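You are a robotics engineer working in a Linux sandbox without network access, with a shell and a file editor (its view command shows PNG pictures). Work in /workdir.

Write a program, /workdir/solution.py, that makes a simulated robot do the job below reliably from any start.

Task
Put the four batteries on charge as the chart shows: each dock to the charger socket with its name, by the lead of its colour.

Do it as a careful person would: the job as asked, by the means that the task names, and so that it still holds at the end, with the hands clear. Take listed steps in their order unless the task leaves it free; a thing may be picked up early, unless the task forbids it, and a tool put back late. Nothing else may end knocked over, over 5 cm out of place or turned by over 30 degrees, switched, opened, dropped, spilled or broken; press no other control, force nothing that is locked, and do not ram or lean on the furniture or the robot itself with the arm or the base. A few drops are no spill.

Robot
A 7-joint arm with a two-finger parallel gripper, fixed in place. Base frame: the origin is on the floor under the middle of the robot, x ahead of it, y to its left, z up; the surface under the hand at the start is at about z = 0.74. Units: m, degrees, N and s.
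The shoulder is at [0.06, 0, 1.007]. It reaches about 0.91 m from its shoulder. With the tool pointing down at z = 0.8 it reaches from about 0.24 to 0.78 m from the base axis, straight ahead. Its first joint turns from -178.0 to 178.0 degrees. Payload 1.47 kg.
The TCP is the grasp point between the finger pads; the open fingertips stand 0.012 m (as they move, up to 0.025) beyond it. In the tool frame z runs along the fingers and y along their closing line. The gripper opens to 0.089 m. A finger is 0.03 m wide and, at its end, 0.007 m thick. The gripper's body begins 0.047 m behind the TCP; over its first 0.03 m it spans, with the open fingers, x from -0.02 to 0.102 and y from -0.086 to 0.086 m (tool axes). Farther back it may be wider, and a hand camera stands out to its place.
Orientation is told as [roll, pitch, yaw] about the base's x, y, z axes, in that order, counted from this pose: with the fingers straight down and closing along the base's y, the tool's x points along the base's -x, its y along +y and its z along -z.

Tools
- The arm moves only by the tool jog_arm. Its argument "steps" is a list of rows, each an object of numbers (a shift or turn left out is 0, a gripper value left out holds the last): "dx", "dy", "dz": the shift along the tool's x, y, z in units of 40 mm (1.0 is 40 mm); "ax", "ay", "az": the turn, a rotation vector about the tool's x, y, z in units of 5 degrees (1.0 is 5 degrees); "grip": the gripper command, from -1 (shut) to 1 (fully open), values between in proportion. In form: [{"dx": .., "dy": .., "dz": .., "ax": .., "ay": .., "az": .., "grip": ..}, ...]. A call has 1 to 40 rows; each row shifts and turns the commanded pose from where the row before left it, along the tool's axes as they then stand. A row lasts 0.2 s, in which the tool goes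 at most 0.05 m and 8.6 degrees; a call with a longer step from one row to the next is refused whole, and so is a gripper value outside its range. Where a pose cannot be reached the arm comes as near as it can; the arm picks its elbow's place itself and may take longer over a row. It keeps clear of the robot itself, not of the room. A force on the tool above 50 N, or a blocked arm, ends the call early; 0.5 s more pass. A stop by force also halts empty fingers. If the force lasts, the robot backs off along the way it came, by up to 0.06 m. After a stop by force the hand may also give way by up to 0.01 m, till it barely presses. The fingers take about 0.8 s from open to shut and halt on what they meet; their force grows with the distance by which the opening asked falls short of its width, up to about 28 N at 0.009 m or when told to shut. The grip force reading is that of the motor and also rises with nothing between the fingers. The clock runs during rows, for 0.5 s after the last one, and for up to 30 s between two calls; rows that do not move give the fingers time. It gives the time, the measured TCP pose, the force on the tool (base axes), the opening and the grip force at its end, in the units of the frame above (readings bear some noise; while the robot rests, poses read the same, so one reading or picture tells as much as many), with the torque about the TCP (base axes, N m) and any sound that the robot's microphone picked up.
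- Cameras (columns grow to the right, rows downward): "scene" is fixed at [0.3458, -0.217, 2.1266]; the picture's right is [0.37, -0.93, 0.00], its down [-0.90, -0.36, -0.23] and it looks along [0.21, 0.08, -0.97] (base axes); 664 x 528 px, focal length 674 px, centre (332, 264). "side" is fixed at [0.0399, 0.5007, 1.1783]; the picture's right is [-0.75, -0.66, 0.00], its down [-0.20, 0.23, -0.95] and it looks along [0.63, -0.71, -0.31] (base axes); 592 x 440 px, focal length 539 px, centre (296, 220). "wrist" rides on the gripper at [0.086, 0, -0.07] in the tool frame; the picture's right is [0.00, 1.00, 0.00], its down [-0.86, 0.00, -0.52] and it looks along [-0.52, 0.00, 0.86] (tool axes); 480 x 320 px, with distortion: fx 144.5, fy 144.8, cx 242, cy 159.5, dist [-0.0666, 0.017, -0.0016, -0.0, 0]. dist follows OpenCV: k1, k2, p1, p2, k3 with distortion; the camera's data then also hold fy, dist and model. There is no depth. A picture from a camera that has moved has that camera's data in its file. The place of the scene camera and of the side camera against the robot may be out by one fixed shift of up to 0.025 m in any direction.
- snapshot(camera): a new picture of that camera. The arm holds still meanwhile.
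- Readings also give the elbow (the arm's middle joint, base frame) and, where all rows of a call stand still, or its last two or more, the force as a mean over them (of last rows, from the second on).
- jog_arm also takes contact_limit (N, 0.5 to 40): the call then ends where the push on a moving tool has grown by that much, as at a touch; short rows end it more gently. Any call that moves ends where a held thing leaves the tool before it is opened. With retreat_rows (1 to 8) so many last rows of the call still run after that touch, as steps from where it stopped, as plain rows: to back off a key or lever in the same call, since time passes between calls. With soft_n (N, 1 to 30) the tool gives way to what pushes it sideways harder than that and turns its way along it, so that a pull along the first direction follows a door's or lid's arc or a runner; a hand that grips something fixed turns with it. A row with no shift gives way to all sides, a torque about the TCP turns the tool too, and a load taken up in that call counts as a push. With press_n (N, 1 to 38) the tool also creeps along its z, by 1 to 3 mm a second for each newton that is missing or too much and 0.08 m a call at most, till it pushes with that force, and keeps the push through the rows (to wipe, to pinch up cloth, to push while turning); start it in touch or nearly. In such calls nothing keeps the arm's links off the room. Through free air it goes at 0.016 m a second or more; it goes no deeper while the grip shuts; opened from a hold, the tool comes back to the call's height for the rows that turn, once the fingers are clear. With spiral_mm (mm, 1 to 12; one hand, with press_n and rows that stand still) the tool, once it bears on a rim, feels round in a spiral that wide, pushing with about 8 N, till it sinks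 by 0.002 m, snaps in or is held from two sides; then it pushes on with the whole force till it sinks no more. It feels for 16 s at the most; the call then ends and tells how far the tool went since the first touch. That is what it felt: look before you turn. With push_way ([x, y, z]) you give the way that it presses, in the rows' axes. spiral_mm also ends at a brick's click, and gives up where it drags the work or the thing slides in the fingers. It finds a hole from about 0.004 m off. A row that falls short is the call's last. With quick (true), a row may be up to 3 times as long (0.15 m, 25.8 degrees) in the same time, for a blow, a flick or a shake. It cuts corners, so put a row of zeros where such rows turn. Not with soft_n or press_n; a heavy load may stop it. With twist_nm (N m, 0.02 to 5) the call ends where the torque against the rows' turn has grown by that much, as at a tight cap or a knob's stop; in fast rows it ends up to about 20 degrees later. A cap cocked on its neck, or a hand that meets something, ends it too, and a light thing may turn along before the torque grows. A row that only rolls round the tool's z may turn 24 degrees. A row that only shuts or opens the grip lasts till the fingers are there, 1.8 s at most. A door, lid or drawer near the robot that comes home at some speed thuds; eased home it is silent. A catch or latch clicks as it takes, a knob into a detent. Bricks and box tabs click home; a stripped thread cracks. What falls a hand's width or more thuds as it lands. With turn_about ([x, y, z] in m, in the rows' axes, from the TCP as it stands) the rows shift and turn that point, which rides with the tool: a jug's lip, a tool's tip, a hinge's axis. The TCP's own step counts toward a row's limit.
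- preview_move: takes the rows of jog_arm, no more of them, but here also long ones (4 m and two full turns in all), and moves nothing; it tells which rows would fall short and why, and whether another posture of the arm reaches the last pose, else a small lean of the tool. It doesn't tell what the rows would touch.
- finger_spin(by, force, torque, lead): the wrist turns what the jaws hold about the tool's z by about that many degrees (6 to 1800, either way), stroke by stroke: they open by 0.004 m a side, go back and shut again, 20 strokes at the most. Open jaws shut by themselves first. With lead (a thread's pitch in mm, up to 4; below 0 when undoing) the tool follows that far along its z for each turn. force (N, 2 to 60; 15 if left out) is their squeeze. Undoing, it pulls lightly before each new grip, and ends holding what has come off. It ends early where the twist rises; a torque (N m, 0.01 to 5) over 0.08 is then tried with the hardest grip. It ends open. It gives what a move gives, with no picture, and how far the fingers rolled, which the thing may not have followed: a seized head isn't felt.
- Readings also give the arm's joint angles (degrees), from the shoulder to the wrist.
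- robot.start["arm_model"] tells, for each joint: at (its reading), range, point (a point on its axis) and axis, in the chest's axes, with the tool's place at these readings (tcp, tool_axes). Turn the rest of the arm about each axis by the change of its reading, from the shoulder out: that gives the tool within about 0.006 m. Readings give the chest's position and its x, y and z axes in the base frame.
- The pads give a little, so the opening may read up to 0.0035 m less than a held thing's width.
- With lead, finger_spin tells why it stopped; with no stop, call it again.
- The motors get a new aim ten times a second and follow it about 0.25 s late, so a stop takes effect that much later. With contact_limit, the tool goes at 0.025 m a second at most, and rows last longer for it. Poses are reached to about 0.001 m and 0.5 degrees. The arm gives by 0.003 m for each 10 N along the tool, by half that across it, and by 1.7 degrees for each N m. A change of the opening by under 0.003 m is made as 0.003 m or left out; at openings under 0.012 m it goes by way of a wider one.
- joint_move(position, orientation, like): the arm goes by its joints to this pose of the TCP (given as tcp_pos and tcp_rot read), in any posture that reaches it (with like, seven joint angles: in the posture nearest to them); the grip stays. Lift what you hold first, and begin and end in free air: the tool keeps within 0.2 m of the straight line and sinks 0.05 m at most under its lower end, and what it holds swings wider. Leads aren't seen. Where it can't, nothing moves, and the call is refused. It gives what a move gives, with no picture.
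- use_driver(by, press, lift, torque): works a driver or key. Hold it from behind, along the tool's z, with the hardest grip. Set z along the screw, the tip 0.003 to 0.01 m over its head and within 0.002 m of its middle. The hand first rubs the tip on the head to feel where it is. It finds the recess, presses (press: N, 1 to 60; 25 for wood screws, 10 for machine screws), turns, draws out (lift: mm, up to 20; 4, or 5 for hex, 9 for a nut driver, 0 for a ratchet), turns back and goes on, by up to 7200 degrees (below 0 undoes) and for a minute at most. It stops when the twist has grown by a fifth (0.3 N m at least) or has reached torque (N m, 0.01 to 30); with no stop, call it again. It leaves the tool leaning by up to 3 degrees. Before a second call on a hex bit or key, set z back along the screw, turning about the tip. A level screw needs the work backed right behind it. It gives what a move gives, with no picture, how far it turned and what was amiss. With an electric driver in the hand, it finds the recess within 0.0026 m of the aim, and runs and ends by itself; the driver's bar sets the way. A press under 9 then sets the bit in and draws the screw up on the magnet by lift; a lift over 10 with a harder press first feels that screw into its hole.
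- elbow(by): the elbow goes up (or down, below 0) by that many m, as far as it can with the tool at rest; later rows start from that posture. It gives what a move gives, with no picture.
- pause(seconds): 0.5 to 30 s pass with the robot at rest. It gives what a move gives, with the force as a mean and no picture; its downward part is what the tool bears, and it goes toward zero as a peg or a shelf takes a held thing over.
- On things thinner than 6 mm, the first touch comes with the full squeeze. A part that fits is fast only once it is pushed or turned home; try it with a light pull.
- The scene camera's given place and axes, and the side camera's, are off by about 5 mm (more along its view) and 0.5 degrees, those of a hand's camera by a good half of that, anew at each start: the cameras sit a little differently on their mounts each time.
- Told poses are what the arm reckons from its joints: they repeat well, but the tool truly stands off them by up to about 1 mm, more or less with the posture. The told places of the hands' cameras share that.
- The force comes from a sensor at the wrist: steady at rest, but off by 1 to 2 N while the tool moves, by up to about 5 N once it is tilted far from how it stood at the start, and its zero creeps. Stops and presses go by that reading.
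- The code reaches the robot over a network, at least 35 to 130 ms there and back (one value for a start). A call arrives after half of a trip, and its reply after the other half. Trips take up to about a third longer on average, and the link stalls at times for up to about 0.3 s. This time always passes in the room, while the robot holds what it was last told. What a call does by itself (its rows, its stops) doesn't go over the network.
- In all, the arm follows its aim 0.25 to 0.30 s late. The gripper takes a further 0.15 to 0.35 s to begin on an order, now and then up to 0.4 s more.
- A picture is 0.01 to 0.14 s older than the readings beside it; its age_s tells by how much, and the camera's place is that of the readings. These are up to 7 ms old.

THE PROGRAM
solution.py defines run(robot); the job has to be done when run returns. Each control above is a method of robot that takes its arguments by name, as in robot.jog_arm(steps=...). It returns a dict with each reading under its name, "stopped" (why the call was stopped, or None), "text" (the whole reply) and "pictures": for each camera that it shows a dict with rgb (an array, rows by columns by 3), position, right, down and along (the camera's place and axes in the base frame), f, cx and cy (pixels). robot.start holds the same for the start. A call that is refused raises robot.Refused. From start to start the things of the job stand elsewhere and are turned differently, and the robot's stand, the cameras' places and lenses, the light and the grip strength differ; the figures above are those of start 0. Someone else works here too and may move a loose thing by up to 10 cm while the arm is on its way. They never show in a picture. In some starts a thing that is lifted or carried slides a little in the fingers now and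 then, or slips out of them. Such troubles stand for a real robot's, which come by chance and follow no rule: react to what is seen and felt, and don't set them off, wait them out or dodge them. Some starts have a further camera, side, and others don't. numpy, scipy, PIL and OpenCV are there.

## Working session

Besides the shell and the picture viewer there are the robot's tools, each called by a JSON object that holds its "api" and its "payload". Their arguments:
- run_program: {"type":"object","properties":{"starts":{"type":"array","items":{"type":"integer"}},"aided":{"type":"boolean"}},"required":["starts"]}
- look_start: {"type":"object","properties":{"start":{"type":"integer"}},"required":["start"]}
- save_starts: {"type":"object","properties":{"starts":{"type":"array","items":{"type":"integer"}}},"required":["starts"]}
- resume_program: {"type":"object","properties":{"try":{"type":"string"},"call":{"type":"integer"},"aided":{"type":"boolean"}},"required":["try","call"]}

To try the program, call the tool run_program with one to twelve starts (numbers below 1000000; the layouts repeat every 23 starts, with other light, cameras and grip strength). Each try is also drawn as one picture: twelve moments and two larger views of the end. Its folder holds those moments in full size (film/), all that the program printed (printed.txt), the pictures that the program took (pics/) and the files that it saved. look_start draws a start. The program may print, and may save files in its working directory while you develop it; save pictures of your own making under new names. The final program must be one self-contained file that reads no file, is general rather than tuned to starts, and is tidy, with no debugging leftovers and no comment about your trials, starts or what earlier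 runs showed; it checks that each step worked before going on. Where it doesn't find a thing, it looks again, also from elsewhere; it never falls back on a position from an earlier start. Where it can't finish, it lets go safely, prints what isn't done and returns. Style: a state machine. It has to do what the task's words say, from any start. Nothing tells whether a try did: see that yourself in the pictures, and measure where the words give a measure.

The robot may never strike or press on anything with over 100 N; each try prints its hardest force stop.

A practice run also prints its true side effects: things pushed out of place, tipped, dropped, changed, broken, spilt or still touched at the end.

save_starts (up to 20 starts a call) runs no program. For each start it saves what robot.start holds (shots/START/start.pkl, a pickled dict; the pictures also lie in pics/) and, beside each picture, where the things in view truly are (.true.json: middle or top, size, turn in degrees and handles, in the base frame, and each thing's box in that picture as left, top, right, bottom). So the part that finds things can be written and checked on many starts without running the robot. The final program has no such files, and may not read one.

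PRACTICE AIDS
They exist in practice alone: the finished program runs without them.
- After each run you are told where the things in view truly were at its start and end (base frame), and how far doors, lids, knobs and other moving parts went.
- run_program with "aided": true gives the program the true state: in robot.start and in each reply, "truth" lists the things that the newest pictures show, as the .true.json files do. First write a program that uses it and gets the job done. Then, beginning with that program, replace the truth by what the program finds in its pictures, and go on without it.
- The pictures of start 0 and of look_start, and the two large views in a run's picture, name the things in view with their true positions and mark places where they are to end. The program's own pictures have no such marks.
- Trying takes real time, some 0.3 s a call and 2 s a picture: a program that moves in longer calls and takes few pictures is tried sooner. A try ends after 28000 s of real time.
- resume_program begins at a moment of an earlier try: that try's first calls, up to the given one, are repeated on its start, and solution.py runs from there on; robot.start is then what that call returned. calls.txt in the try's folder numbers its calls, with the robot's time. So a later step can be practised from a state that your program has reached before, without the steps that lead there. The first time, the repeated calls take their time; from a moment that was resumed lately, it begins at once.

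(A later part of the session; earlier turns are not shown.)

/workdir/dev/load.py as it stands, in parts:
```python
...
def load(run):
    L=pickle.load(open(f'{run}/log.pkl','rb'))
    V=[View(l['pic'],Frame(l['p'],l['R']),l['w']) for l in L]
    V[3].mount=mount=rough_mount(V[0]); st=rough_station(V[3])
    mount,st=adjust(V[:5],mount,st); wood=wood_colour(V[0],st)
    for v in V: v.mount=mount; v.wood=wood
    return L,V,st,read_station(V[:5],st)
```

```bash
cd /workdir && cat src/c_plug.py
```

```text
# ------------------------------------------------------------------------------------------- plugs

@dataclass
class Plug:
    colour: str
    frame: Frame
    match: float


def other_colours(source, colour):
    return np.max([mask for name, mask in source.colours.items() if name != colour], axis=0)


def outline(view, frame, pixels):
    """How fully a plug's body in this frame would cover each of the pixels."""
    points = view.project(frame.to_base(corners(PLUG_HALF)))
    hull = points[cv2.convexHull(points.astype(np.float32), returnPoints=False)[:, 0]]
    sides = np.roll(hull, -1, axis=0) - hull
    normals = sides[:, ::-1] * [1, -1] / (np.linalg.norm(sides, axis=1, keepdims=True) + 1e-9)
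    distance = (pixels @ normals.T - (hull * normals).sum(axis=1)).max(axis=1)
    return 1 / (1 + np.exp(np.clip(distance / 0.45, -30, 30)))


def tail_score(view, mask, frame):
    """How much there is of a black sleeve and of a cable behind this frame's plug."""
    sleeve = view.at(view.value, frame.to_base(grid(np.linspace(-0.021, -0.016, 4), [-0.001, 0.001], 0.002)), 255)
    ray = grid(np.linspace(-0.006, -0.022, 6), 0, -0.002)
    cable = max(view.at(mask, frame.to_base(ray @ turn("z", angle).T - [SLEEVE_END, 0, 0]), 0).mean()
                for angle in range(-40, 41, 8))
    return 1.5 * (1 - min(sleeve.mean() / view.wood.max(), 1.0)) + min(2 * cable, 1.0)


def fit_plug(view, colour, mask, point):
    """The plug that lies on the table near this point. What another lead covers does not count."""
    rows, columns = np.nonzero(view.cover(point + corners(np.array([0.02, 0.02, 0.007])), 1))
    pixels, seen = np.stack([columns, rows], -1), mask[rows, columns]
    weights = 1 - 0.9 * cv2.dilate(other_colours(view, colour), np.ones((3, 3)))[rows, columns]

    def frame_of(x):
        return Frame.level([x[0], x[1], point[2]], x[2])

    def residuals(x):
        return weights * (outline(view, frame_of(x), pixels) - seen)

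    starts = sorted(([*point[:2], heading] for heading in range(0, 180, 15)), key=lambda x: (residuals(x) ** 2).sum())
    best = min((least_squares(residuals, x, x_scale=[0.001, 0.001, 5], max_nfev=20) for x in starts[:3]),
               key=lambda result: result.cost).x
    covered = outline(view, frame_of(best), pixels)
    match = (weights * covered * seen).sum() / max((np.sqrt(weights) * covered ** 2).sum(), 1e-6)
    ways = [frame_of(best), frame_of(best + [0, 0, 180])]
    return Plug(colour, max(ways, key=lambda frame: tail_score(view, mask, frame)), float(match))


def socket_frame(station, y):
    """The frame of a plug that is home in the socket at this place."""
    return Frame(station.to_base([-PLUG_HALF[0], y, SOCKET_Z]), station.axes)


def station_cover(view, station, taken):
    """The pixels that show the station or the plugs in the sockets at the places taken."""
    mask = np.zeros(view.value.shape, bool)
    ends = np.linspace(-STATION_HALF, STATION_HALF, 13)
    for span in zip(ends, ends[1:]):
        mask |= view.cover(station.to_base(grid([-0.002, STATION_DEPTH], span, [0, 0.07])))
    for y in taken:
        mask |= view.cover(socket_frame(station, y).to_base(corners(PLUG_HALF + [0.005, 0.002, 0.002])), 1)
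    return mask


def find_plugs(view, station, colour, taken):
    """The loose plugs of one colour that the view shows."""
    mask = view.colours[colour] * ~station_cover(view, station, taken)
    places = station.to_base(grid(MAP_X, MAP_Y, PLUG_HALF[2]))
    disc = cv2.getStructuringElement(cv2.MORPH_ELLIPSE, (9, 9)).astype(np.float32)
    fullness = cv2.filter2D(view.at(mask, places, 0), -1, disc / disc.sum())
    blobs, count = ndimage.label(fullness > 0.62)
    labels = sorted(range(1, count + 1), key=lambda label: -fullness[blobs == label].max())
    plugs = []
    for label in labels[:4]:
        rest = np.where(blobs == label, fullness, 0)
        for _ in range(2):
            if rest.max() > 0:
                plugs.append(fit_plug(view, colour, mask, places[rest > 0.97 * rest.max()][0]))
                inside = np.abs(plugs[-1].frame.from_base(places)) < PLUG_HALF + 0.005
                rest[inside.all(axis=-1)] = 0
    return distinct([plug for plug in plugs if plug.match > 0.62], 0.012)


def distinct(plugs, distance):
    """The best matching of every group of plugs that lie within this distance of each other."""
    kept = []
    for plug in sorted(plugs, key=lambda plug: -plug.match):
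        if all(np.linalg.norm(plug.frame.origin - other.frame.origin) > distance for other in kept):
            kept.append(plug)
    return kept


def find_end(view, colour, frame, end):
    """How far along the frame's x a plug lies from it, by its front (1) or rear (-1) edge; None if none is there."""
    shifts = np.arange(-0.011, 0.0081, 0.0002)
    strip = grid(end * PLUG_HALF[0] + shifts, np.linspace(-0.004, 0.004, 5), PLUG_HALF[2])
    offsets = grid(end * np.arange(0.0003, 0.003, 0.0006), 0, 0)[:, None, None]
    coloured = ramp(view.colours[colour], 0.03, 0.15)

    def mean(image, side):
        return view.at(image, frame.to_base(strip + side * offsets), 0).mean(axis=(0, 2))

    best = (mean(coloured * view.value, -1) - mean(coloured * view.value, 1)).argmax()
    return float(shifts[best]) if mean(coloured, -1)[best] > 0.7 and 0 < best < len(shifts) - 1 else None


def seat_gap(view, station, colour, y):
    """How far a plug of this colour stands off the face at this socket; None if none sticks in it."""
    shift = find_end(view, colour, socket_frame(station, y), -1)
    return None if shift is None else -shift


# ------------------------------------------------------------------------------------------- table

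@dataclass
class CablePoint:
    frame: Frame
    length: float
    shown: bool


class Table:
    """What several views show of the table, as maps in the station's frame."""

    def __init__(self, views, station, taken):
        self.station = station
        self.cells = grid(MAP_X, MAP_Y, 0.002)
        places = station.to_base(self.cells)
        pixels = [view.project(places) for view in views]
        merits = [(sample((view.hidden | station_cover(view, station, taken)).astype(np.float32), uv, 1) < 0.01)
                  / np.linalg.norm(places - view.camera.origin, axis=-1) for view, uv in zip(views, pixels)]
        best, self.shown = np.argmax(merits, axis=0), np.max(merits, axis=0) > 0

        def mosaic(images):
            layers = np.array([sample(image, uv, 0) for image, uv in zip(images, pixels)])
            return np.take_along_axis(layers, best[None], 0)[0] * self.shown

        self.colours = {colour: mosaic([view.colours[colour] for view in views]) for colour in COLOURS}
        self.clutter = np.where(self.shown, mosaic([view.clutter for view in views]), np.float32(0.5))
        self.heights = self._heights(*(mosaic([view.chroma[k] for view in views]) for k in (0, 1)))

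    def _heights(self, red, blue):
        """The heights of what the hand must keep clear of: bulky things, the station and the walls."""
        plain = np.max(list(self.colours.values()), axis=0) < 0.2
        disc = cv2.getStructuringElement(cv2.MORPH_ELLIPSE, (17, 17))
        bulky = cv2.morphologyEx(((np.hypot(red, blue) > 0.3) & (red > 0) & plain).astype(np.uint8),
                                 cv2.MORPH_OPEN, disc)
        heights = np.minimum(1.5 * MAP_STEP * cv2.distanceTransform(bulky, cv2.DIST_L2, 3), 0.12) - (bulky == 0)
        x, y = self.cells[..., 0], np.abs(self.cells[..., 1])
        board = y < STATION_HALF + 0.01
        heights[board & (x > -BOARD_LIP - 0.002)] = 0.016
        heights[board & (x > -0.005)] = 0.088
        heights[board & (x > 0) & (y > PANEL_HALF - 0.01)] = 0.122
        heights[board & (x > 0.03) & (y > PANEL_HALF - 0.01)] = 0.155
        rows = self.shown & (x > -0.25) & (x < -0.02)
        grey = (rows & plain & (blue > 0.12)).sum(axis=0) > 0.6 * np.maximum(rows.sum(axis=0), 20)
        grey = ndimage.binary_opening(grey, np.ones(12))
        for side in (1, -1):
            if (grey & (side * MAP_Y > 0.1)).any():
                heights[:, side * MAP_Y > np.abs(MAP_Y[grey & (side * MAP_Y > 0.1)]).min() - WALL_MARGIN] = 9
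        return heights.astype(np.float32)

    def at(self, layer, points, outside=0.0):
        local = self.station.from_base(points)
        return sample(layer, (local[..., 1::-1] - [MAP_Y[0], MAP_X[0]]) / MAP_STEP, outside)

    def is_clear(self, *path):
        """Whether the hand, at a narrow opening, passes through these frames without meeting anything."""
        frames = [a.toward(b, share) for a, b in zip(path, path[1:]) for share in np.arange(0, 1, 0.2)] + [path[-1]]
        points = np.array([frame.to_base(HAND_POINTS) for frame in frames])
        return bool((points[..., 2] - TABLE > self.at(self.heights, points, -1)).all())

    def crowding(self, colour, points):
        """How much lies around these points, leaving out the lead of this colour."""
        foreign = self.clutter * (1 - ramp(cv2.dilate(self.colours[colour], np.ones((5, 5))), 0.1, 0.3))
        return self.at(cv2.GaussianBlur(foreign, (0, 0), 0.02 / MAP_STEP), points, 1)

    def trace(self, plug, length):
        """The cable's course from the plug on. Each frame's x points back toward the plug."""
        mask, step = self.colours[plug.colour], 0.005
        frame = plug.frame.moved([-SLEEVE_END, 0, -0.0045])
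        ray, across = grid(np.linspace(-0.004, -0.014, 5), 0, 0), grid(0, np.linspace(-0.004, 0.004, 9), 0)
        course, lost = [], 0
        while len(course) * step < length and lost < 5:
            options = [Frame.level(frame.origin, frame.heading + angle) for angle in range(-36, 37, 6)]
            scores = self.at(mask, np.array([option.to_base(ray) for option in options])).mean(axis=1)
            scores = (scores + 0.25) * np.cos(np.radians(np.arange(-36, 37, 6)) * 0.7)
            frame = options[scores.argmax()].moved([-step, 0, 0])
            profile = self.at(mask, frame.to_base(across))
            shown = profile.max() > 0.12
            if shown:
                frame = frame.moved(profile @ across / profile.sum())
            lost = 0 if shown else lost + 1
            course.append(CablePoint(frame, (len(course) + 1) * step, shown))
        return course[:len(course) - lost]

    def lying_on(self, plug):
        """The colours of the leads that cross over this plug's half of its cable."""
        course = [point.frame for point in self.trace(plug, CABLE_LENGTH / 2)]
        if not course:
            return set()
        points = np.array([frame.to_base(grid([0.0025, 0.00125, 0, -0.00125], 0, 0)) for frame in course])
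        own = self.at(self.colours[plug.colour], points)
        return {colour for colour in COLOURS if (self.at(self.colours[colour], points) > own + 0.12).any()}
```

```bash
cd /workdir && cat src/d_arm.py
```

```text
# ------------------------------------------------------------------------------------------- plans

TRAVEL_Z = 0.11
STAGE_DEPTH, ARC_DEPTH, TOW_DEPTH = -0.19, -0.13, -0.09


@dataclass
class Grip:
    pose: Frame
    opening: float
    clutter: float


@dataclass
class Drag:
    grip: Grip
    goal: Frame


def grip_pose(point, heading, tilt):
    """The tool's pose with the fingertips just clear of the table, either side of this point."""
    axes = hand(heading, tilt)
    height = 0.0008 - FINGER_TIP * axes[2, 2] + FINGER_HALF * abs(axes[2, 0])
    return Frame(point - FINGER_TIP * axes[:, 2], axes).at_height(height)


def can_reach(table, pose):
    """Whether the hand can turn to this pose's heading over the table and come down to it."""
    above = pose.at_height(TRAVEL_Z)
    return (abs(wrap(pose.heading - bearing(pose.origin))) < MAX_HEADING
            and table.is_clear(turning_place(table.station, above), above, pose))


def turning_place(station, pose):
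    """A place near this pose, away from the station and the table's sides, with the hand facing the station."""
    x, y, z = station.from_base(pose.origin)
    return Frame(station.to_base([min(x, -0.075), np.clip(y, -0.15, 0.15), z]), hand(station.heading))


def plan_grip(view, table, plug):
    """The grip on a plug's body whose fingers meet the least clutter; None if the hand has no room."""
    cells = grid(np.arange(-0.022, 0.0145, 0.001), np.arange(-0.035, 0.0355, 0.001), -0.004)
    others = view.clutter * ~view.cover(plug.frame.to_base(corners(PLUG_HALF)), 2)
    clutter = view.at(others, plug.frame.to_base(cells), 0) * (np.abs(cells[..., 1]) > 0.006)
    options = []
    for opening in (0.019, 0.022, 0.025, 0.028):
        play = (opening - 0.019) / 2
        for offset in np.arange(-play, play + 1e-4, 0.0015):
            met = clutter[np.abs(cells[..., 1] - offset) < opening / 2 + FINGER_THICKNESS].sum()
            pose = grip_pose(plug.frame.to_base([-0.0044, offset, 0]), plug.frame.heading, TILT)
            options.append((met + 1500 * (abs(offset) - play), Grip(pose, opening, met)))
    grip = min(options, key=lambda option: option[0])[1]
    return grip if can_reach(table, grip.pose) else None


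def cable_grips(table, plug, span, ideal):
    """The grips on a cable within a span of lengths from its plug, the best first, each with its length."""
    side = np.arange(0.007, 0.02, 0.001)
    cells = grid(np.arange(-0.016, 0.0165, 0.001), np.r_[side, -side], 0)
    options = []
    for point in table.trace(plug, span[1]):
        if point.shown and point.length > span[0]:
            met = table.at(table.clutter, point.frame.to_base(cells), 1).sum()
            for heading in (point.frame.heading, point.frame.heading + 180):
                for tilt in (0, 15, -15):
                    cost = met + 1500 * abs(point.length - ideal) + abs(tilt) + 0.1 * abs(wrap(heading))
                    options.append((cost, point, Grip(grip_pose(point.frame.origin, heading, tilt), 0.022, met)))
    options.sort(key=lambda option: option[0])
    return ((grip, point) for _, point, grip in options if can_reach(table, grip.pose))


def plan_drag(table, plugs, span, ideal, depth, lane, anchor=None):
    """How to pull a lead by its cable so that these plugs trail to free places behind a depth; or None.

    The anchor is where the cable leaves a plug that is already in its socket.
    """
    station, starts = table.station, np.array([plug.frame.origin for plug in plugs])
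    goals = station.to_base(grid(np.arange(-0.38, -0.09, 0.015), np.arange(-0.2, 0.201, 0.02), 0)).reshape(-1, 1, 3)
    for grip, point in islice(cable_grips(table, plugs[0], span, ideal), 8):
        tails = np.array([point.length, CABLE_LENGTH - point.length])[:len(plugs)] + SLEEVE_END - 0.008
        distances = np.linalg.norm(starts - goals, axis=-1)
        ends = goals + (starts - goals) * np.minimum(tails / distances, 1)[..., None]
        local, headings = station.from_base(ends), bearing((ends - goals).mean(axis=1))
        pulls = np.linalg.norm(goals[:, 0] - point.frame.origin, axis=1)
        crowding = table.crowding(plugs[0].colour, np.hstack([ends, ends, (starts + ends) / 2, goals])).sum(axis=1)
        costs = (10 * crowding + 6 * pulls + 2 * np.abs(local[..., 1].mean(axis=1) - lane)
                 + ramp(np.abs(headings - station.heading), 30, 90))
        good = ((local[..., 0] < depth) & (np.abs(local[..., 1]) < 0.19)).all(axis=1)
        good &= (distances - tails).max(axis=1) > 0.03
        if anchor is not None:
            good &= np.linalg.norm(goals[:, 0] - anchor, axis=1) < CABLE_LENGTH - point.length - 0.035
            costs += 1 - ramp(np.abs(wrap(headings - bearing(anchor - goals[:, 0]))), 20, 50)
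        for i in sorted(np.flatnonzero(good), key=lambda i: costs[i])[:30]:
            swing = wrap(headings[i] - bearing(starts.mean(axis=0) - point.frame.origin))
            heading = wrap(grip.pose.heading)
            spin = turn("z", np.clip(heading + np.clip(swing, -120, 120), -115, 115) - heading)
            goal = Frame(goals[i, 0] + spin @ (grip.pose.origin - point.frame.origin), spin @ grip.pose.axes)
            goal = goal.at_height(grip.pose.origin[2] - TABLE + 0.002)
            if table.is_clear(grip.pose, goal) and can_reach(table, goal):
                return Drag(grip, goal)
    return None


def free_place(table, colour, near, anchor):
    """A place on the table, not far from a point, where a plug can be laid down and taken up again."""
    places = table.station.to_base(grid(np.arange(-0.2, -0.07, 0.01), np.arange(-0.18, 0.181, 0.01), 0)).reshape(-1, 3)
    costs = 20 * table.crowding(colour, places) + 5 * np.linalg.norm(places - near, axis=1)
    if anchor is not None:
        costs += 100 * (np.linalg.norm(places - anchor, axis=1) > CABLE_LENGTH - 0.07)
    return places[costs.argmin()]


# --------------------------------------------------------------------------------------------- arm

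class Arm:
    """The robot's controls in terms of frames."""

    FINGERS_DOWN = np.diag([-1.0, 1.0, -1.0])

    def __init__(self, robot):
        self.robot = robot
        self.grip = 1.0
        self._take(robot.start)

    def _take(self, reply):
        self.tool = Frame(np.array(reply["tcp_pos"], float), turn("xyz", reply["tcp_rot"]) @ self.FINGERS_DOWN)
        self.opening, self.joints = reply["width"], reply["joint angles"]
        self.force, self.snapped = np.array(reply["contact_force"], float), "snap" in reply["text"]
        return reply["stopped"]

    def _rows(self, start, end, step):
        shift = end.origin - start.origin
        spin = Rotation.from_matrix(start.axes.T @ end.axes).as_rotvec()
        count = int(max(1, np.ceil(np.linalg.norm(shift) / step), np.ceil(np.degrees(np.linalg.norm(spin)) / 7)))
        rows = []
        for i in range(count):
            axes = start.axes @ Rotation.from_rotvec(spin * i / count).as_matrix()
            values = np.r_[axes.T @ shift / 0.04, np.degrees(spin) / 5] / count
            rows.append(dict(zip(("dx", "dy", "dz", "ax", "ay", "az"), values.tolist()), grip=self.grip))
        return rows

    def move(self, *path, step=0.035, **options):
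        """Goes through the frames in straight lines. Tells whether it got there without being stopped."""
        rows = [row for a, b in zip((self.tool,) + path, path) for row in self._rows(a, b, step)]
        for i in range(0, len(rows), 40):
            if self._take(self.robot.jog_arm(steps=rows[i:i + 40], **options)):
                return False
        return np.linalg.norm(self.tool.origin - path[-1].origin) < 0.005

    def nudge(self, shift):
        """Shifts the commanded pose, so that a blocked tool pushes harder, and lets the force settle."""
        rows = self._rows(self.tool, Frame(self.tool.origin + shift, self.tool.axes), 0.004)
        self._take(self.robot.jog_arm(steps=rows + [{"grip": self.grip}] * 2))

    def jaws(self, opening):
        self.grip = float(np.clip(2 * opening / FULL_OPENING - 1, -1, 1))
        self._take(self.robot.jog_arm(steps=[{"grip": self.grip}] * 2))

    def settle(self, pose):
        """Takes the posture with the elbow up and the joints near the middle of their ranges, if it can."""
        angles = Rotation.from_matrix(pose.axes @ self.FINGERS_DOWN).as_euler("xyz", degrees=True)
        with suppress(self.robot.Refused):
            self._take(self.robot.joint_move(position=pose.origin.tolist(), orientation=angles.tolist(),
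                                             like=[0, 5, 0, 125, 0, 30, 0]))

    def look(self, mount=None, wood=None):
        return View(self.robot.snapshot(camera="wrist")["pictures"]["wrist"], self.tool, self.opening, mount, wood)
```

```bash
cd /workdir && cat src/e_job.py src/z_dev.py
```

```text
# --------------------------------------------------------------------------------------------- job

FIRST_LOOKS = [(0.5, 0.0, 0.96), (0.47, 0.08, 0.99), (0.47, -0.08, 0.99), (0.52, 0.0, 0.93)]
SURVEY_LOOKS = [(-0.19, 0.0, 0.17), (-0.3, 0.0, 0.17), (-0.16, -0.13, 0.13), (-0.16, 0.13, 0.13),
                (-0.27, 0.13, 0.15), (-0.27, -0.13, 0.15)]
AIMS = [(0, 0), (0, 0.004), (0, -0.004), (0.003, 0), (-0.003, 0),
        (0.003, 0.004), (-0.003, 0.004), (0.003, -0.004), (-0.003, -0.004)]
AIM_HIGH = 0.0017
PUSH_STEP, RIM_DEPTH, RIM_FORCE, MAX_PUSH = 0.002, 0.0032, 15.0, 34.0
MAX_GAP, MAX_SLIDE = 0.0016, 0.0022
MAX_SETBACKS, MAX_SURVEYS = 10, 60


class Job:
    """The state machine. Each state is a method that returns the next state, or None at the end.

    prepare -> find_station -> survey -> choose -> approach -> grasp -> carry -> insert -> verify -> survey
    choose and approach go to drag when a lead has to be pulled clear first, carry and insert go to put_down
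    when they fail, verify goes to reseat when a plug is not home, and choose ends by inspect -> finish.
    """

    def __init__(self, robot):
        self.arm = Arm(robot)
        self.mount = self.wood = self.station = self.wiring = None
        self.views, self.table, self.loose = [], None, {}
        self.colour = self.socket = self.plug = self.grip = self.pull = None
        self.held = self.first_shift = None
        self.seated, self.reseated = set(), set()
        self.setbacks, self.stagings = Counter(), Counter()
        self.station_looks, self.surveys = iter(FIRST_LOOKS), 0

    # Helpers

    def pose(self, x, y, z, tilt=TILT):
        """The tool facing the station, at a place in the station's frame."""
        return Frame(self.station.to_base([x, y, z]), hand(self.station.heading, tilt))

    def look(self):
        return self.arm.look(self.mount, self.wood)

    def travel(self, pose):
        """Goes to a pose over everything that lies on the table, turning the hand where there is room."""
        ends = [frame.at_height(max(frame.origin[2] - TABLE, TRAVEL_Z)) for frame in (self.arm.tool, pose)]
        turns = [turning_place(self.station, end) for end in ends if abs(wrap(end.heading - self.station.heading)) > 5]
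        return self.arm.move(ends[0], *turns, ends[1], pose)

    def open_sockets(self, colour):
        return sorted(y for y in self.wiring[colour] if y not in self.seated)

    def anchor(self, colour):
        """Where the cable leaves this lead's plug that is in a socket; None if the lead is loose."""
        ends = [socket_frame(self.station, y).to_base([-SLEEVE_END, 0, 0])
                for y in self.wiring[colour] if y in self.seated]
        return ends[0] if ends else None

    def in_the_way(self, colour):
        """The loose leads with a plug where this lead will pass or come to lie."""
        def places(name):
            return [self.station.from_base(plug.frame.origin)[:2] for plug in self.loose[name]]

        sockets = self.wiring[colour]
        arc = [[x, y] for x in (0, 0.6 * ARC_DEPTH) for y in sockets] + [[ARC_DEPTH, np.mean(sockets)]]
        hull = cv2.convexHull(np.float32(places(colour) + arc))
        return [other for other in COLOURS
                if other != colour and self.anchor(other) is None and self.stagings[other] < 2
                and any(x > STAGE_DEPTH + 0.02 and cv2.pointPolygonTest(hull, (x, y), True) > -0.025
                        for x, y in places(other))]

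    def covered(self, colour):
        """How many other loose leads lie on this one."""
        above = set().union(*(self.table.lying_on(plug) for plug in self.loose[colour]))
        return sum(bool(self.loose[other]) for other in above - {colour})

    def take(self, grip):
        """Comes down to a grip and shuts the jaws. Tells whether nothing was in the fingers' way."""
        arm = self.arm
        arm.jaws(grip.opening)
        if not self.travel(grip.pose.raised(0.025)):
            return False
        rest = arm.force
        arm.move(grip.pose, contact_limit=4)
        if np.linalg.norm(arm.tool.origin - grip.pose.origin) > 0.0035 or np.linalg.norm(arm.force - rest) > 12:
            return False
        arm.jaws(0)
        return True

    def let_go(self):
        """Opens the jaws a little and draws the fingers straight out."""
        arm = self.arm
        arm.jaws(max(arm.opening + 0.01, 0.02) if arm.grip == -1 else arm.opening)
        arm.move(arm.tool.moved([0, 0, -0.04]))
        arm.jaws(NARROW_OPENING)
        self.held = None

    def setback(self):
        self.setbacks[self.colour] += 1
        return self.survey

    def held_shift(self):
        """How far the plug lies, along its length, from where it is thought to be held; None if it is not seen."""
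        if not 0.011 < self.arm.opening < 0.0145:
            return None
        plug = Frame.level(self.arm.tool.to_base(self.held), self.arm.tool.heading)
        return find_end(self.look(), self.colour, plug, 1)

    def holding_at(self, point):
        """The tool facing the station with the held plug's middle at this point."""
        axes = hand(self.station.heading)
        return Frame(point - axes @ self.held, axes)

    def push(self, entry, rim_force):
        """Pushes straight on from the pose of first touch. Tells "home", "rim" or "stuck"."""
        arm, way = self.arm, self.station.axes[:, 0]
        arm.move(Frame(entry.origin - 0.003 * way, entry.axes), step=0.005)
        start, rest, pushed, outcome = arm.tool.origin, arm.force, 0.0, None
        trace = []  # dev
        while outcome is None:
            arm.nudge(PUSH_STEP * way)
            pushed += PUSH_STEP
            depth, force = (arm.tool.origin - entry.origin) @ way, (rest - arm.force) @ way
            trace.append(f"{depth * 1000:.1f}:{force:.0f}")  # dev
            if arm.snapped:
                outcome = "home"
            elif force > rim_force and depth < RIM_DEPTH:
                outcome = "rim"
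            elif force > MAX_PUSH or pushed > 0.032:
                outcome = "stuck"
        note("push", self.colour, self.socket, outcome, *trace, arm.force - rest)
        arm.nudge(way * (-pushed if outcome == "rim" else (arm.tool.origin - start) @ way - pushed))
        return outcome

    def gap(self, view, y):
        colour = next(colour for colour, sockets in self.wiring.items() if y in sockets)
        return colour, seat_gap(view, self.station, colour, y)

    # States

    def prepare(self):
        """Turns the hand so that its camera is on the far side, by the way that unwinds the wrist."""
        arm = self.arm
        middle = np.array([0.42, np.clip(arm.tool.origin[1], -0.1, 0.1), 1.03])
        arm.move(Frame(middle, arm.tool.axes @ turn("z", -np.sign(arm.joints[6]) * 90)))
        first = Frame(np.array(FIRST_LOOKS[0]), hand(0, 25))
        arm.move(first)
        arm.settle(first)
        return self.find_station

    def find_station(self):
        """Finds the station, fits the camera's mount on it, and reads which socket belongs to which dock."""
        arm, place = self.arm, next(self.station_looks, None)
        if place is None:
            return self.finish
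        arm.move(Frame(np.array(place), hand(0, 25)))
        arm.jaws(FULL_OPENING)
        views = [arm.look()]
        mount = views[0].mount = rough_mount(views[0])
        self.station = rough_station(views[0])
        if self.station is None:
            return self.find_station
        arm.move(self.pose(-0.14, place[1] / 4, 0.13, tilt=22))
        views.append(arm.look(mount))
        arm.jaws(NARROW_OPENING)
        for y in (-0.12, 0, 0.12):
            arm.move(self.pose(-0.125, y + place[1] / 4, 0.07))
            views.append(arm.look(mount))
        fit = adjust(views, mount, rough_station(views[3]) or self.station)
        if fit is None:
            return self.find_station
        self.mount, self.station = fit
        self.wood = wood_colour(views[0], self.station)
        for view in views:
            view.wood = self.wood
        self.wiring = read_station(views, self.station)
        note("station", self.station.origin, self.station.heading, self.wiring)
        return self.survey if self.wiring else self.find_station

    def survey(self):
        """Maps the table and finds the loose plugs, from more places while some are missing."""
        self.surveys += 1
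        if self.surveys > MAX_SURVEYS:
            return self.finish
        if len(self.seated) == len(DOCKS) + len(PORTS):
            return self.inspect
        if max(abs(self.arm.joints[0]), abs(self.arm.joints[2])) > 60:
            self.travel(self.pose(-0.27, 0.03, 0.25))
            self.arm.settle(self.arm.tool)
        self.views, self.loose = [], {colour: [] for colour in COLOURS}
        for place in SURVEY_LOOKS:
            self.travel(self.pose(*place, tilt=17))
            self.views.append(self.look())
            for colour in filter(self.open_sockets, COLOURS):
                found = find_plugs(self.views[-1], self.station, colour, self.seated)
                self.loose[colour] = distinct(self.loose[colour] + found, 0.012)[:2]
            if len(self.views) > 1 and all(len(self.loose[c]) >= len(self.open_sockets(c)) for c in COLOURS):
                break
        self.table = Table(self.views, self.station, self.seated)
        note("survey", len(self.views), {c: [(*self.station.from_base(p.frame.origin)[:2], p.frame.heading, p.match) for p in ps] for c, ps in self.loose.items() if ps})
        return self.choose

    def choose(self):
        """Picks the next plug and socket, or a lead that has to be pulled out of the way first."""
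        def rank(colour):
            front = max(self.station.from_base(plug.frame.origin)[0] for plug in self.loose[colour])
            return (self.setbacks[colour] // 4, len(self.open_sockets(colour)),
                    len(self.in_the_way(colour)) + 1.5 * self.covered(colour), -front)

        todo = [colour for colour in COLOURS if self.open_sockets(colour) and self.setbacks[colour] < MAX_SETBACKS]
        if not any(self.loose[colour] for colour in todo):
            self.setbacks.update(todo * 3)
            return self.inspect
        colour = min((colour for colour in todo if self.loose[colour]), key=rank)
        for other in sorted(self.in_the_way(colour), key=self.covered):
            self.stagings[other] += 1
            self.pull = plan_drag(self.table, self.loose[other], (0.11, 0.17), CABLE_LENGTH / 2, STAGE_DEPTH,
                                  np.mean(self.wiring[other]))
            note("stage", other, "for", colour, self.pull is not None)
            if self.pull:
                self.colour = other
                return self.drag
        sockets = self.open_sockets(colour)
        plugs = sorted(self.loose[colour], key=lambda plug: self.station.from_base(plug.frame.origin)[1])
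        leftward = np.mean(sockets) > np.mean([self.station.from_base(plug.frame.origin)[1] for plug in plugs])
        leading = -1 if leftward else 0
        self.colour, self.plug, self.socket = colour, plugs[leading], sockets[leading]
        return self.approach

    def approach(self):
        """Looks at the chosen plug from near by and decides whether it can be taken as it lies."""
        x, y, _ = self.station.from_base(self.plug.frame.origin)
        near, far = self.pose(min(x - 0.065, -0.07), y, 0.085), self.pose(*SURVEY_LOOKS[0])
        poses = (near.toward(far, share) for share in np.arange(0, 1, 0.05))
        self.travel(next((pose for pose in poses if self.table.is_clear(pose)), far))
        view = self.look()
        found = find_plugs(view, self.station, self.colour, self.seated)
        distances = [np.linalg.norm(plug.frame.origin - self.plug.frame.origin) for plug in found]
        if min(distances, default=1) > 0.015:
            note("approach: not found", self.colour)
            return self.setback()
        self.plug = found[np.argmin(distances)]
        self.table = Table(self.views + [view], self.station, self.seated)
        self.grip = plan_grip(view, self.table, self.plug)
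        tries = self.setbacks[self.colour]
        note("approach", self.colour, self.socket, self.station.from_base(self.plug.frame.origin)[:2], self.plug.frame.heading, self.plug.match, self.grip and (self.grip.clutter, self.grip.opening))
        if self.grip and self.grip.clutter < (35 + 20 * tries if tries % 3 < 2 else 0):
            return self.grasp
        self.pull = plan_drag(self.table, [self.plug], (0.02, 0.15), 0.035, TOW_DEPTH, self.socket,
                              self.anchor(self.colour))
        note("tow", self.pull is not None)
        if self.pull is None and self.grip:
            return self.grasp
        self.setbacks[self.colour] += 1
        return self.drag if self.pull else self.survey

    def drag(self):
        """Takes a lead by its cable and pulls it along the table."""
        arm, pull = self.arm, self.pull
        note("drag", self.colour, self.station.from_base(pull.grip.pose.origin), pull.grip.pose.heading, pull.grip.clutter, "to", self.station.from_base(pull.goal.origin), pull.goal.heading)
        taken = self.take(pull.grip) and 0.0008 < arm.opening < 0.0062
        note("taken", taken, arm.opening)
        if taken:
            arm.move(arm.tool.raised(0.012), pull.goal.raised(0.012), contact_limit=5)
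            arm.move(arm.tool.at_height(pull.goal.origin[2] - TABLE), contact_limit=4)
        self.let_go()
        return self.survey if taken else self.setback()

    def grasp(self):
        """Takes the plug by its body and sees where it sits in the fingers."""
        arm, self.first_shift = self.arm, None
        if self.take(self.grip):
            self.held = arm.tool.from_base(self.plug.frame.origin) * [1, 0, 1]
            self.first_shift = self.held_shift()
        note("held", self.first_shift, arm.opening)
        if self.first_shift is None or abs(self.first_shift) > 2 * MAX_SLIDE:
            self.let_go()
            return self.setback()
        return self.carry

    def carry(self):
        """Brings the plug before its socket and checks that it has not slid in the fingers."""
        arm = self.arm
        lifted = arm.tool.at_height(0.085)
        path = [lifted, turning_place(self.station, lifted),
                self.holding_at(self.station.to_base([-PIN_TIP - 0.03, self.socket, SOCKET_Z + 0.025])),
                self.holding_at(self.station.to_base([-PIN_TIP - 0.01, self.socket, SOCKET_Z + AIM_HIGH]))]
        arrived = arm.move(*path, contact_limit=7)
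        shift = self.held_shift()
        note("carried", arrived, shift, arm.opening)
        firm = shift is not None and abs(shift - self.first_shift) < MAX_SLIDE
        return self.insert if arrived and firm else self.put_down

    def insert(self):
        """Pushes the plug home, aiming a little to the sides when its pin meets the socket's rim."""
        for side, up in AIMS:
            entry = self.holding_at(self.station.to_base([-PIN_TIP, self.socket + side, SOCKET_Z + AIM_HIGH + up]))
            outcome = self.push(entry, RIM_FORCE + 2 * self.setbacks[self.colour])
            if outcome != "rim":
                if outcome == "home":
                    self.seated.add(self.socket)
                self.let_go()
                return self.verify
            if self.arm.opening < 0.011:
                break
        return self.put_down

    def put_down(self):
        """Lays the plug on a free place, so that it can be taken anew."""
        arm = self.arm
        if arm.opening > 0.002:
            place = free_place(self.table, self.colour, arm.tool.origin, self.anchor(self.colour))
            goal = self.holding_at(place + [0, 0, PLUG_HALF[2]])
            arm.move(turning_place(self.station, arm.tool.at_height(0.085)), goal.at_height(0.085), contact_limit=7)
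            arm.move(arm.tool.at_height(goal.origin[2] - TABLE), contact_limit=3)
        note("put down", self.colour)
        self.let_go()
        return self.setback()

    def verify(self):
        """Looks whether the plug is home in its socket."""
        self.arm.move(self.pose(-0.1, self.socket, 0.1))
        gap = self.gap(self.look(), self.socket)[1]
        note("verify", self.colour, self.socket, gap)
        if gap is not None and gap < MAX_GAP and (self.socket in self.seated or self.socket in self.reseated):
            self.seated.add(self.socket)
            return self.survey
        self.seated.discard(self.socket)
        if gap is None or self.setbacks[self.colour] >= MAX_SETBACKS:
            return self.setback()
        self.plug = Plug(self.colour, socket_frame(self.station, self.socket).moved([-gap, 0, 0]), 1.0)
        return self.reseat

    def reseat(self):
        """Pushes a plug that stands off the face home, with the fingers on its sleeve and against its body."""
        arm, axes = self.arm, hand(self.station.heading)
        corner = axes @ [FINGER_HALF, 0, FINGER_TIP]
        entry = Frame(self.plug.frame.to_base([-PLUG_HALF[0], 0, -0.001]) - corner, axes)
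        behind = Frame(entry.origin - 0.004 * self.station.axes[:, 0], axes)
        self.setbacks[self.colour] += 1
        arm.jaws(0.02)
        if arm.move(behind.raised(0.025)) and arm.move(behind, contact_limit=4):
            arm.jaws(0)
            self.push(entry, np.inf)
            self.reseated.add(self.socket)
        self.let_go()
        return self.verify

    def inspect(self):
        """Looks at every socket once more."""
        self.seated = set()
        doubtful = []
        for middle, sockets in ((DOCKS[:2].mean(), DOCKS[:2]), (0, PORTS), (DOCKS[2:].mean(), DOCKS[2:])):
            self.travel(self.pose(-0.1, middle, 0.1))
            view = self.look()
            for y in sockets:
                colour, gap = self.gap(view, y)
                note("inspect", colour, y, gap)
                if gap is not None and gap < MAX_GAP:
                    self.seated.add(y)
                elif self.setbacks[colour] < MAX_SETBACKS:
                    doubtful.append((gap is None, colour, y))
        if not doubtful:
            return self.finish
        _, self.colour, self.socket = min(doubtful)
        self.seated.add(self.socket)
        self.setbacks[self.colour] += 1
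        return self.verify

    def finish(self):
        """Takes the empty hand away and tells what is not done."""
        if self.wiring is None:
            print("Not done: the charging station could not be found or read, so no dock is connected.")
            return None
        if self.held is not None:
            self.put_down()
        self.travel(self.pose(-0.22, 0, 0.22))
        missing = [colour for colour in COLOURS if self.open_sockets(colour)]
        print(f"Not done: not connected are the leads {', '.join(missing)}." if missing else "All four docks are connected.")
        return None


def run(robot):
    job = Job(robot)
    state = job.prepare
    while state:
        try:
            state = state()
        except robot.Refused as refusal:
            print(f"The robot refused a move: {refusal}")
            state = None if state == job.finish else job.finish


# ---- development wrapper
import pickle as _pk, sys as _sys
_LOG = []; _F = []
def _fmt(a):
    if isinstance(a, (float, np.floating)): return f"{a:.4g}"
    if isinstance(a, dict): return "{" + " ".join(f"{k}:{_fmt(v)}" for k, v in a.items()) + "}"
    if isinstance(a, (list, tuple, set, np.ndarray)): return "[" + " ".join(_fmt(v) for v in a) + "]"
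    return str(a)
def note(*a):
    _F.append(" ".join(_fmt(x) for x in a))
class _Proxy:
    def __init__(s, robot): s._r = robot; s.start = robot.start; s.Refused = robot.Refused; s.n = 0; s.last = robot.start
    def __getattr__(s, name):
        def call(**kw):
            f = _sys._getframe(1); names = []
            while f and len(names) < 4: names.append(f.f_code.co_name); f = f.f_back
            r = getattr(s._r, name)(**kw); s.n += 1
            who = "<".join(names[:3])
            if name == "snapshot":
                k = s.last
                _LOG.append(dict(tag=f"{s.n} {names[2]}", cam=kw["camera"], pic=r["pictures"][kw["camera"]], p=np.array(k["tcp_pos"]), R=turn("xyz", k["tcp_rot"]) @ np.diag([-1., 1, -1]), w=k["width"], truth=r.get("truth"), n=s.n))
                note(f"#{s.n} pic {len(_LOG)-1}", who)
            elif "tcp_pos" in r:
                s.last = r
                heard = [l for l in r["text"].split("\n") if "heard" in l or "first touch" in l]
                note(f"#{s.n}", names[0], f"t{r['time']:.0f}", r["tcp_pos"], r["tcp_rot"], "F", r["contact_force"], "w", r["width"], r["finger_force"], "q", [int(q) for q in r["joint angles"]], r["stopped"] or "", *heard)
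            return r
        return call
_run = run
def run(robot):
    try:
        _run(_Proxy(robot))
    finally:
        open("notes.txt", "w").write("\n".join(_F) + "\n")
        _pk.dump(_LOG, open("log.pkl", "wb"))
```

View /workdir/start0/pics/000_scene.png

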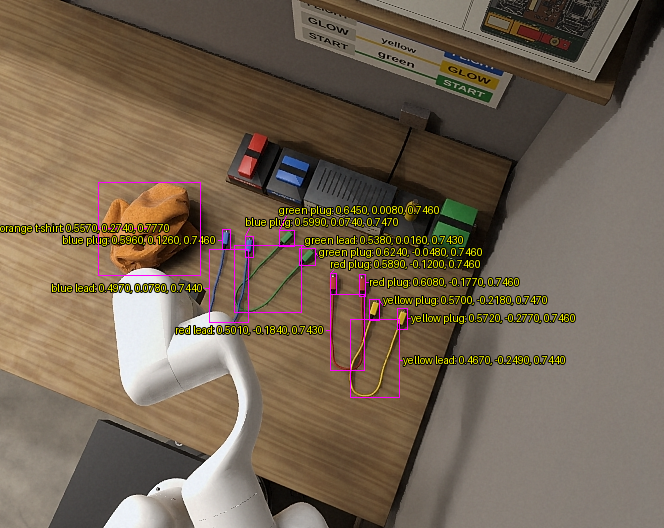

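```bash
cd /workdir && ls runs runs/010* | head -60; ls dev; cat dev/load.py dev/plan.py dev/t16.py dev/notes.py dev/sheet.py; ls shots | head -40
```

```text
runs:
003_start0
004_start0
005_start0
006_start0
006_start1
006_start10
006_start11
006_start2
006_start3
006_start4
006_start5
006_start6
006_start7
006_start8
006_start9
007_start0
007_start1
007_start7
008_start0
009_start0
010_start0
010_start4
010_start9
011_start0
012_start0
013_start0

runs/010_start0:
calls.txt
film
film.png
log.pkl
notes.txt
pics
printed.txt
solution.py

runs/010_start4:
calls.txt
film
film.png
log.pkl
notes.txt
pics
printed.txt
solution.py

runs/010_start9:
calls.txt
film
film.png
log.pkl
notes.txt
pics
printed.txt
solution.py
base.py
cam.py
e1.py
e2.py
e3.py
e4.py
load.py
multi.py
notes.py
plan.py
pushes.py
sheet.py
t14.py
t15.py
t16.py
import pickle,time,sys,glob
exec(''.join(open(f'/workdir/src/{n}.py').read() for n in 'a_head b_view c_plug d_arm e_job'.split()))
np.set_printoptions(precision=3,suppress=True,linewidth=200)
def note(*a): print('   ',*a)
def load(run):
    L=pickle.load(open(f'{run}/log.pkl','rb'))
    V=[View(l['pic'],Frame(l['p'],l['R']),l['w']) for l in L]
    V[3].mount=mount=rough_mount(V[0]); st=rough_station(V[3])
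    mount,st=adjust(V[:5],mount,st); wood=wood_colour(V[0],st)
    for v in V: v.mount=mount; v.wood=wood
    return L,V,st,read_station(V[:5],st)
# offline check of choose/plan on recorded survey views
import pickle,time,sys
exec(''.join(open(f'src/{n}.py').read() for n in 'a_head b_view c_plug d_arm e_job'.split()))
np.set_printoptions(precision=3,suppress=True,linewidth=200)
def note(*a): print('   ',*a)
cal=pickle.load(open('tmp/cal.pkl','rb'))
for s in range(12):
    L=[l for l in pickle.load(open(f'runs/006_start{s}/log.pkl','rb')) if l['cam']=='wrist']
    m,o,h,w=cal[s]; V=[View(l['pic'],Frame(l['p'],l['R']),l['w'],m,w) for l in L]
    class R: start=dict(tcp_pos=[0,0,0],tcp_rot=[0,0,0],width=0,contact_force=[0,0,0],text='',stopped=None,**{'joint angles':[0]*7})
    j=Job(R); j.station=st=Frame.level(o,h); j.wiring=dict(red=(0.217,0.06),blue=(0.129,-0.02),yellow=(-0.129,0.02),green=(-0.217,-0.06))
    j.table=Table([V[7],V[0]],st,[]); j.loose={c:find_plugs(V[7],st,c,[]) for c in COLOURS}
    t=time.time(); n=j.choose(); print(s,n.__name__,j.colour,j.socket,round(time.time()-t,2))
    if j.pull: print('     ',st.from_base(j.pull.grip.pose.origin),round(j.pull.grip.pose.heading),round(j.pull.grip.clutter),'->',st.from_base(j.pull.goal.origin),round(j.pull.goal.heading))
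    j.stagings.clear(); print('     ',{c:(j.in_the_way(c),j.covered(c)) for c in COLOURS})
exec(open('dev/load.py').read())
import collections
D=collections.defaultdict(list); other=collections.defaultdict(list)
for run in sys.argv[1:]:
    L,V,st,W=load(run)
    for l,v in list(zip(L,V))[5:]:
        if l['w']<0.02 or not l['truth']: continue
        r,b=v.chroma
        for t in l['truth']:
            if t['name'].endswith('plug'):
                p=np.array(t['centre'])+[0,0,0.0065]
                if np.linalg.norm(p-v.camera.origin)>0.33 or v.at(v.hidden.astype(np.float32),p[None],1)[0]>0: continue
                c=t['name'].split()[0]; D[c].append([v.at(x,p[None],0)[0] for x in (r,b,v.colours[c],v.value/v.wood.max())])
        for name,pts in dict(shirt=grid(np.arange(-.17,-.1,.005),np.arange(.3,.36,.005),0.03),wood=grid(np.arange(-.4,-.3,.005),np.arange(-.2,.2,.01),0),wall=grid(np.arange(-.25,-.05,.01),-.3,np.arange(.02,.1,.01))).items():
            if 'survey' in l['tag']:
                P=st.to_base(pts).reshape(-1,3); ok=v.at(v.hidden.astype(np.float32),P,1)==0
                other[name].append(np.c_[v.at(r,P),v.at(b,P)][ok])
for c,d in D.items():
    d=np.array(d); d=d[np.argsort(d[:,2])]; print(c,len(d),'mask pct',np.percentile(d[:,2],[2,5,10,25,50])); print(d[[3,6,9,12,16,len(d)//2]].T)
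for n,d in other.items():
    d=np.vstack(d); print(n,np.nanpercentile(d,[0.5,5,50,95,99.5],axis=0).T)
import sys,re
# compact view of notes.txt: notes.py RUN [from to]
L=open(sys.argv[1]+'/notes.txt').read().split('\n'); lo,hi=(int(sys.argv[2]),int(sys.argv[3])) if len(sys.argv)>3 else (None,None); n=0
for l in L:
    m=re.match(r'#(\d+)',l)
    if m: n=int(m.group(1))
    if lo is not None:
        if lo<=n<=hi: print(re.sub(r' q \[[^\]]*\]','',l)[:330] if len(sys.argv)<5 else l)
    elif not m and not l.startswith('survey'): print(f'({n})',l[:200])
    elif m and ' pic ' not in l and (not re.search(r'q \[[^\]]*\] *$',l)): print(re.sub(r' q \[[^\]]*\]','',l)[:300])
import pickle,sys,cv2,numpy as np
L=pickle.load(open(sys.argv[1]+'/log.pkl','rb'))
idx=[int(i) for i in sys.argv[2].split(',')] if len(sys.argv)>2 and sys.argv[2]!='all' else [i for i,l in enumerate(L) if l['cam']=='wrist']
sc=float(sys.argv[3]) if len(sys.argv)>3 else 1.0
nc=int(sys.argv[4]) if len(sys.argv)>4 else 3
crop=[int(v) for v in sys.argv[5].split(',')] if len(sys.argv)>5 else None
ims=[]
for i in idx:
    im=L[i]['pic']['rgb']
    if crop: im=im[crop[1]:crop[3],crop[0]:crop[2]]
    im=cv2.resize(im,None,fx=sc,fy=sc,interpolation=cv2.INTER_CUBIC)
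    cv2.putText(im,f"{i} {L[i].get('tag','')}",(5,18),0,0.55,(255,255,255),2); ims.append(im)
H=max(i.shape[0] for i in ims); W=max(i.shape[1] for i in ims)
out=np.zeros((H*((len(ims)+nc-1)//nc),W*nc,3),np.uint8)
for k,im in enumerate(ims): out[k//nc*H:k//nc*H+im.shape[0],k%nc*W:k%nc*W+im.shape[1]]=im
cv2.imwrite('/workdir/tmp/sheet.png',out[...,::-1])
0
1
10
11
12
13
14
15
16
17
18
19
2
20
21
22
23
24
25
26
27
28
29
3
30
31
4
5
6
7
8
9
```

```bash
cd /workdir && export OMP_NUM_THREADS=1 && python3 dev/t16.py runs/010_start0 runs/010_start4 runs/010_start9; python3 - <<'E'
import pickle
L=pickle.load(open('/workdir/runs/010_start0/log.pkl','rb'))
print(len(L)); print(L[6]['tag']); 
for t in L[6]['truth']: print(t)
E
```

```text
red 256 mask pct [0.192 0.269 0.4   0.679 1.   ]
[[0.261 0.301 0.316 0.328 0.34  0.914]
 [0.276 0.272 0.277 0.264 0.256 0.124]
 [0.122 0.202 0.232 0.255 0.28  1.   ]
 [1.507 1.429 1.734 1.478 1.641 1.322]]
blue 248 mask pct [0.861 0.935 0.955 0.998 1.   ]
[[-0.346 -0.353 -0.366 -0.386 -0.394 -0.86 ]
 [ 0.614  0.625  0.637  0.631  0.629  0.981]
 [ 0.843  0.88   0.925  0.935  0.939  1.   ]
 [ 1.261  1.298  1.331  1.7    1.778  1.186]]
yellow 278 mask pct [0.023 0.232 0.4   1.    1.   ]
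[[-0.184 -0.105 -0.145 -0.115 -0.094 -0.013]
 [-0.18  -0.28  -0.422 -0.384 -0.399 -1.126]
 [ 0.     0.043  0.098  0.16   0.273  1.   ]
 [ 1.507  1.897  1.504  1.427  1.948  1.255]]
green 310 mask pct [0.    0.    0.    0.858 1.   ]
[[-0.839  0.731 -0.606  0.738  0.331 -0.648]
 [ 0.546  0.108  0.582  0.248  0.108 -0.077]
 [ 0.     0.     0.     0.     0.     1.   ]
 [ 0.971  1.299  0.669  0.798  1.173  1.294]]
shirt [[ 0.147  0.277  0.448  0.578  0.711]
 [-0.808 -0.683 -0.471 -0.139  0.06 ]]
wood [[-0.166 -0.03   0.009  0.07   0.092]
 [-0.157 -0.082 -0.001  0.064  0.221]]
wall [[-0.16  -0.148 -0.125 -0.101 -0.088]
 [ 0.203  0.216  0.246  0.268  0.279]]
63
19 survey
{'name': 'red lead', 'centre': [0.501, -0.184, 0.743], 'corners': [[0.436, -0.186, 0.742], [0.452, -0.229, 0.742], [0.589, -0.184, 0.746], [0.569, -0.127, 0.746]], 'top_z': 0.746}
{'name': 'red plug', 'centre': [0.589, -0.12, 0.746], 'size': [0.013, 0.013, 0.046], 'yaw': -70.0, 'tilt': 90, 'foot_top_z': [0.74, 0.753]}
{'name': 'red plug', 'centre': [0.608, -0.177, 0.746], 'size': [0.013, 0.013, 0.046], 'yaw': -70.0, 'tilt': 90, 'foot_top_z': [0.74, 0.753]}
{'name': 'blue lead', 'centre': [0.497, 0.078, 0.744], 'corners': [[0.433, 0.089, 0.742], [0.438, 0.044, 0.745], [0.579, 0.069, 0.747], [0.576, 0.121, 0.747]], 'top_z': 0.747}
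{'name': 'blue plug', 'centre': [0.596, 0.126, 0.746], 'size': [0.013, 0.013, 0.046], 'yaw': -75.0, 'tilt': 90, 'foot_top_z': [0.74, 0.753]}
{'name': 'blue plug', 'centre': [0.599, 0.074, 0.747], 'size': [0.013, 0.013, 0.046], 'yaw': -75.0, 'tilt': 89, 'foot_top_z': [0.74, 0.754]}
{'name': 'yellow lead', 'centre': [0.467, -0.249, 0.744], 'corners': [[0.402, -0.235, 0.744], [0.408, -0.275, 0.742], [0.551, -0.277, 0.747], [0.549, -0.219, 0.747]], 'top_z': 0.747}
{'name': 'yellow plug', 'centre': [0.57, -0.218, 0.747], 'size': [0.013, 0.013, 0.046], 'yaw': -87.0, 'tilt': 89, 'foot_top_z': [0.74, 0.754]}
{'name': 'yellow plug', 'centre': [0.572, -0.277, 0.746], 'size': [0.013, 0.013, 0.046], 'yaw': -90.0, 'tilt': 90, 'foot_top_z': [0.74, 0.753]}
{'name': 'green lead', 'centre': [0.538, 0.016, 0.743], 'corners': [[0.472, 0.024, 0.742], [0.604, -0.041, 0.746], [0.625, 0.015, 0.746], [0.485, 0.058, 0.742]], 'top_z': 0.746}
{'name': 'green plug', 'centre': [0.645, 0.008, 0.746], 'size': [0.013, 0.013, 0.046], 'yaw': -110.0, 'tilt': 90, 'foot_top_z': [0.74, 0.753]}
{'name': 'green plug', 'centre': [0.624, -0.048, 0.746], 'size': [0.013, 0.013, 0.046], 'yaw': -110.0, 'tilt': 90, 'foot_top_z': [0.74, 0.753]}
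{'name': 'orange t-shirt', 'centre': [0.557, 0.274, 0.777], 'corners': [[0.45, 0.29, 0.742], [0.572, 0.181, 0.754], [0.661, 0.27, 0.752], [0.533, 0.384, 0.743]], 'top_z': 0.848, 'own_corners': [[0.577, 0.219, 0.743], [0.54, 0.273, 0.741], [0.574, 0.367, 0.741], [0.607, 0.295, 0.741]], 'lies_open': 0.17, 'neck': [0.574, 0.313, 0.793]}
```

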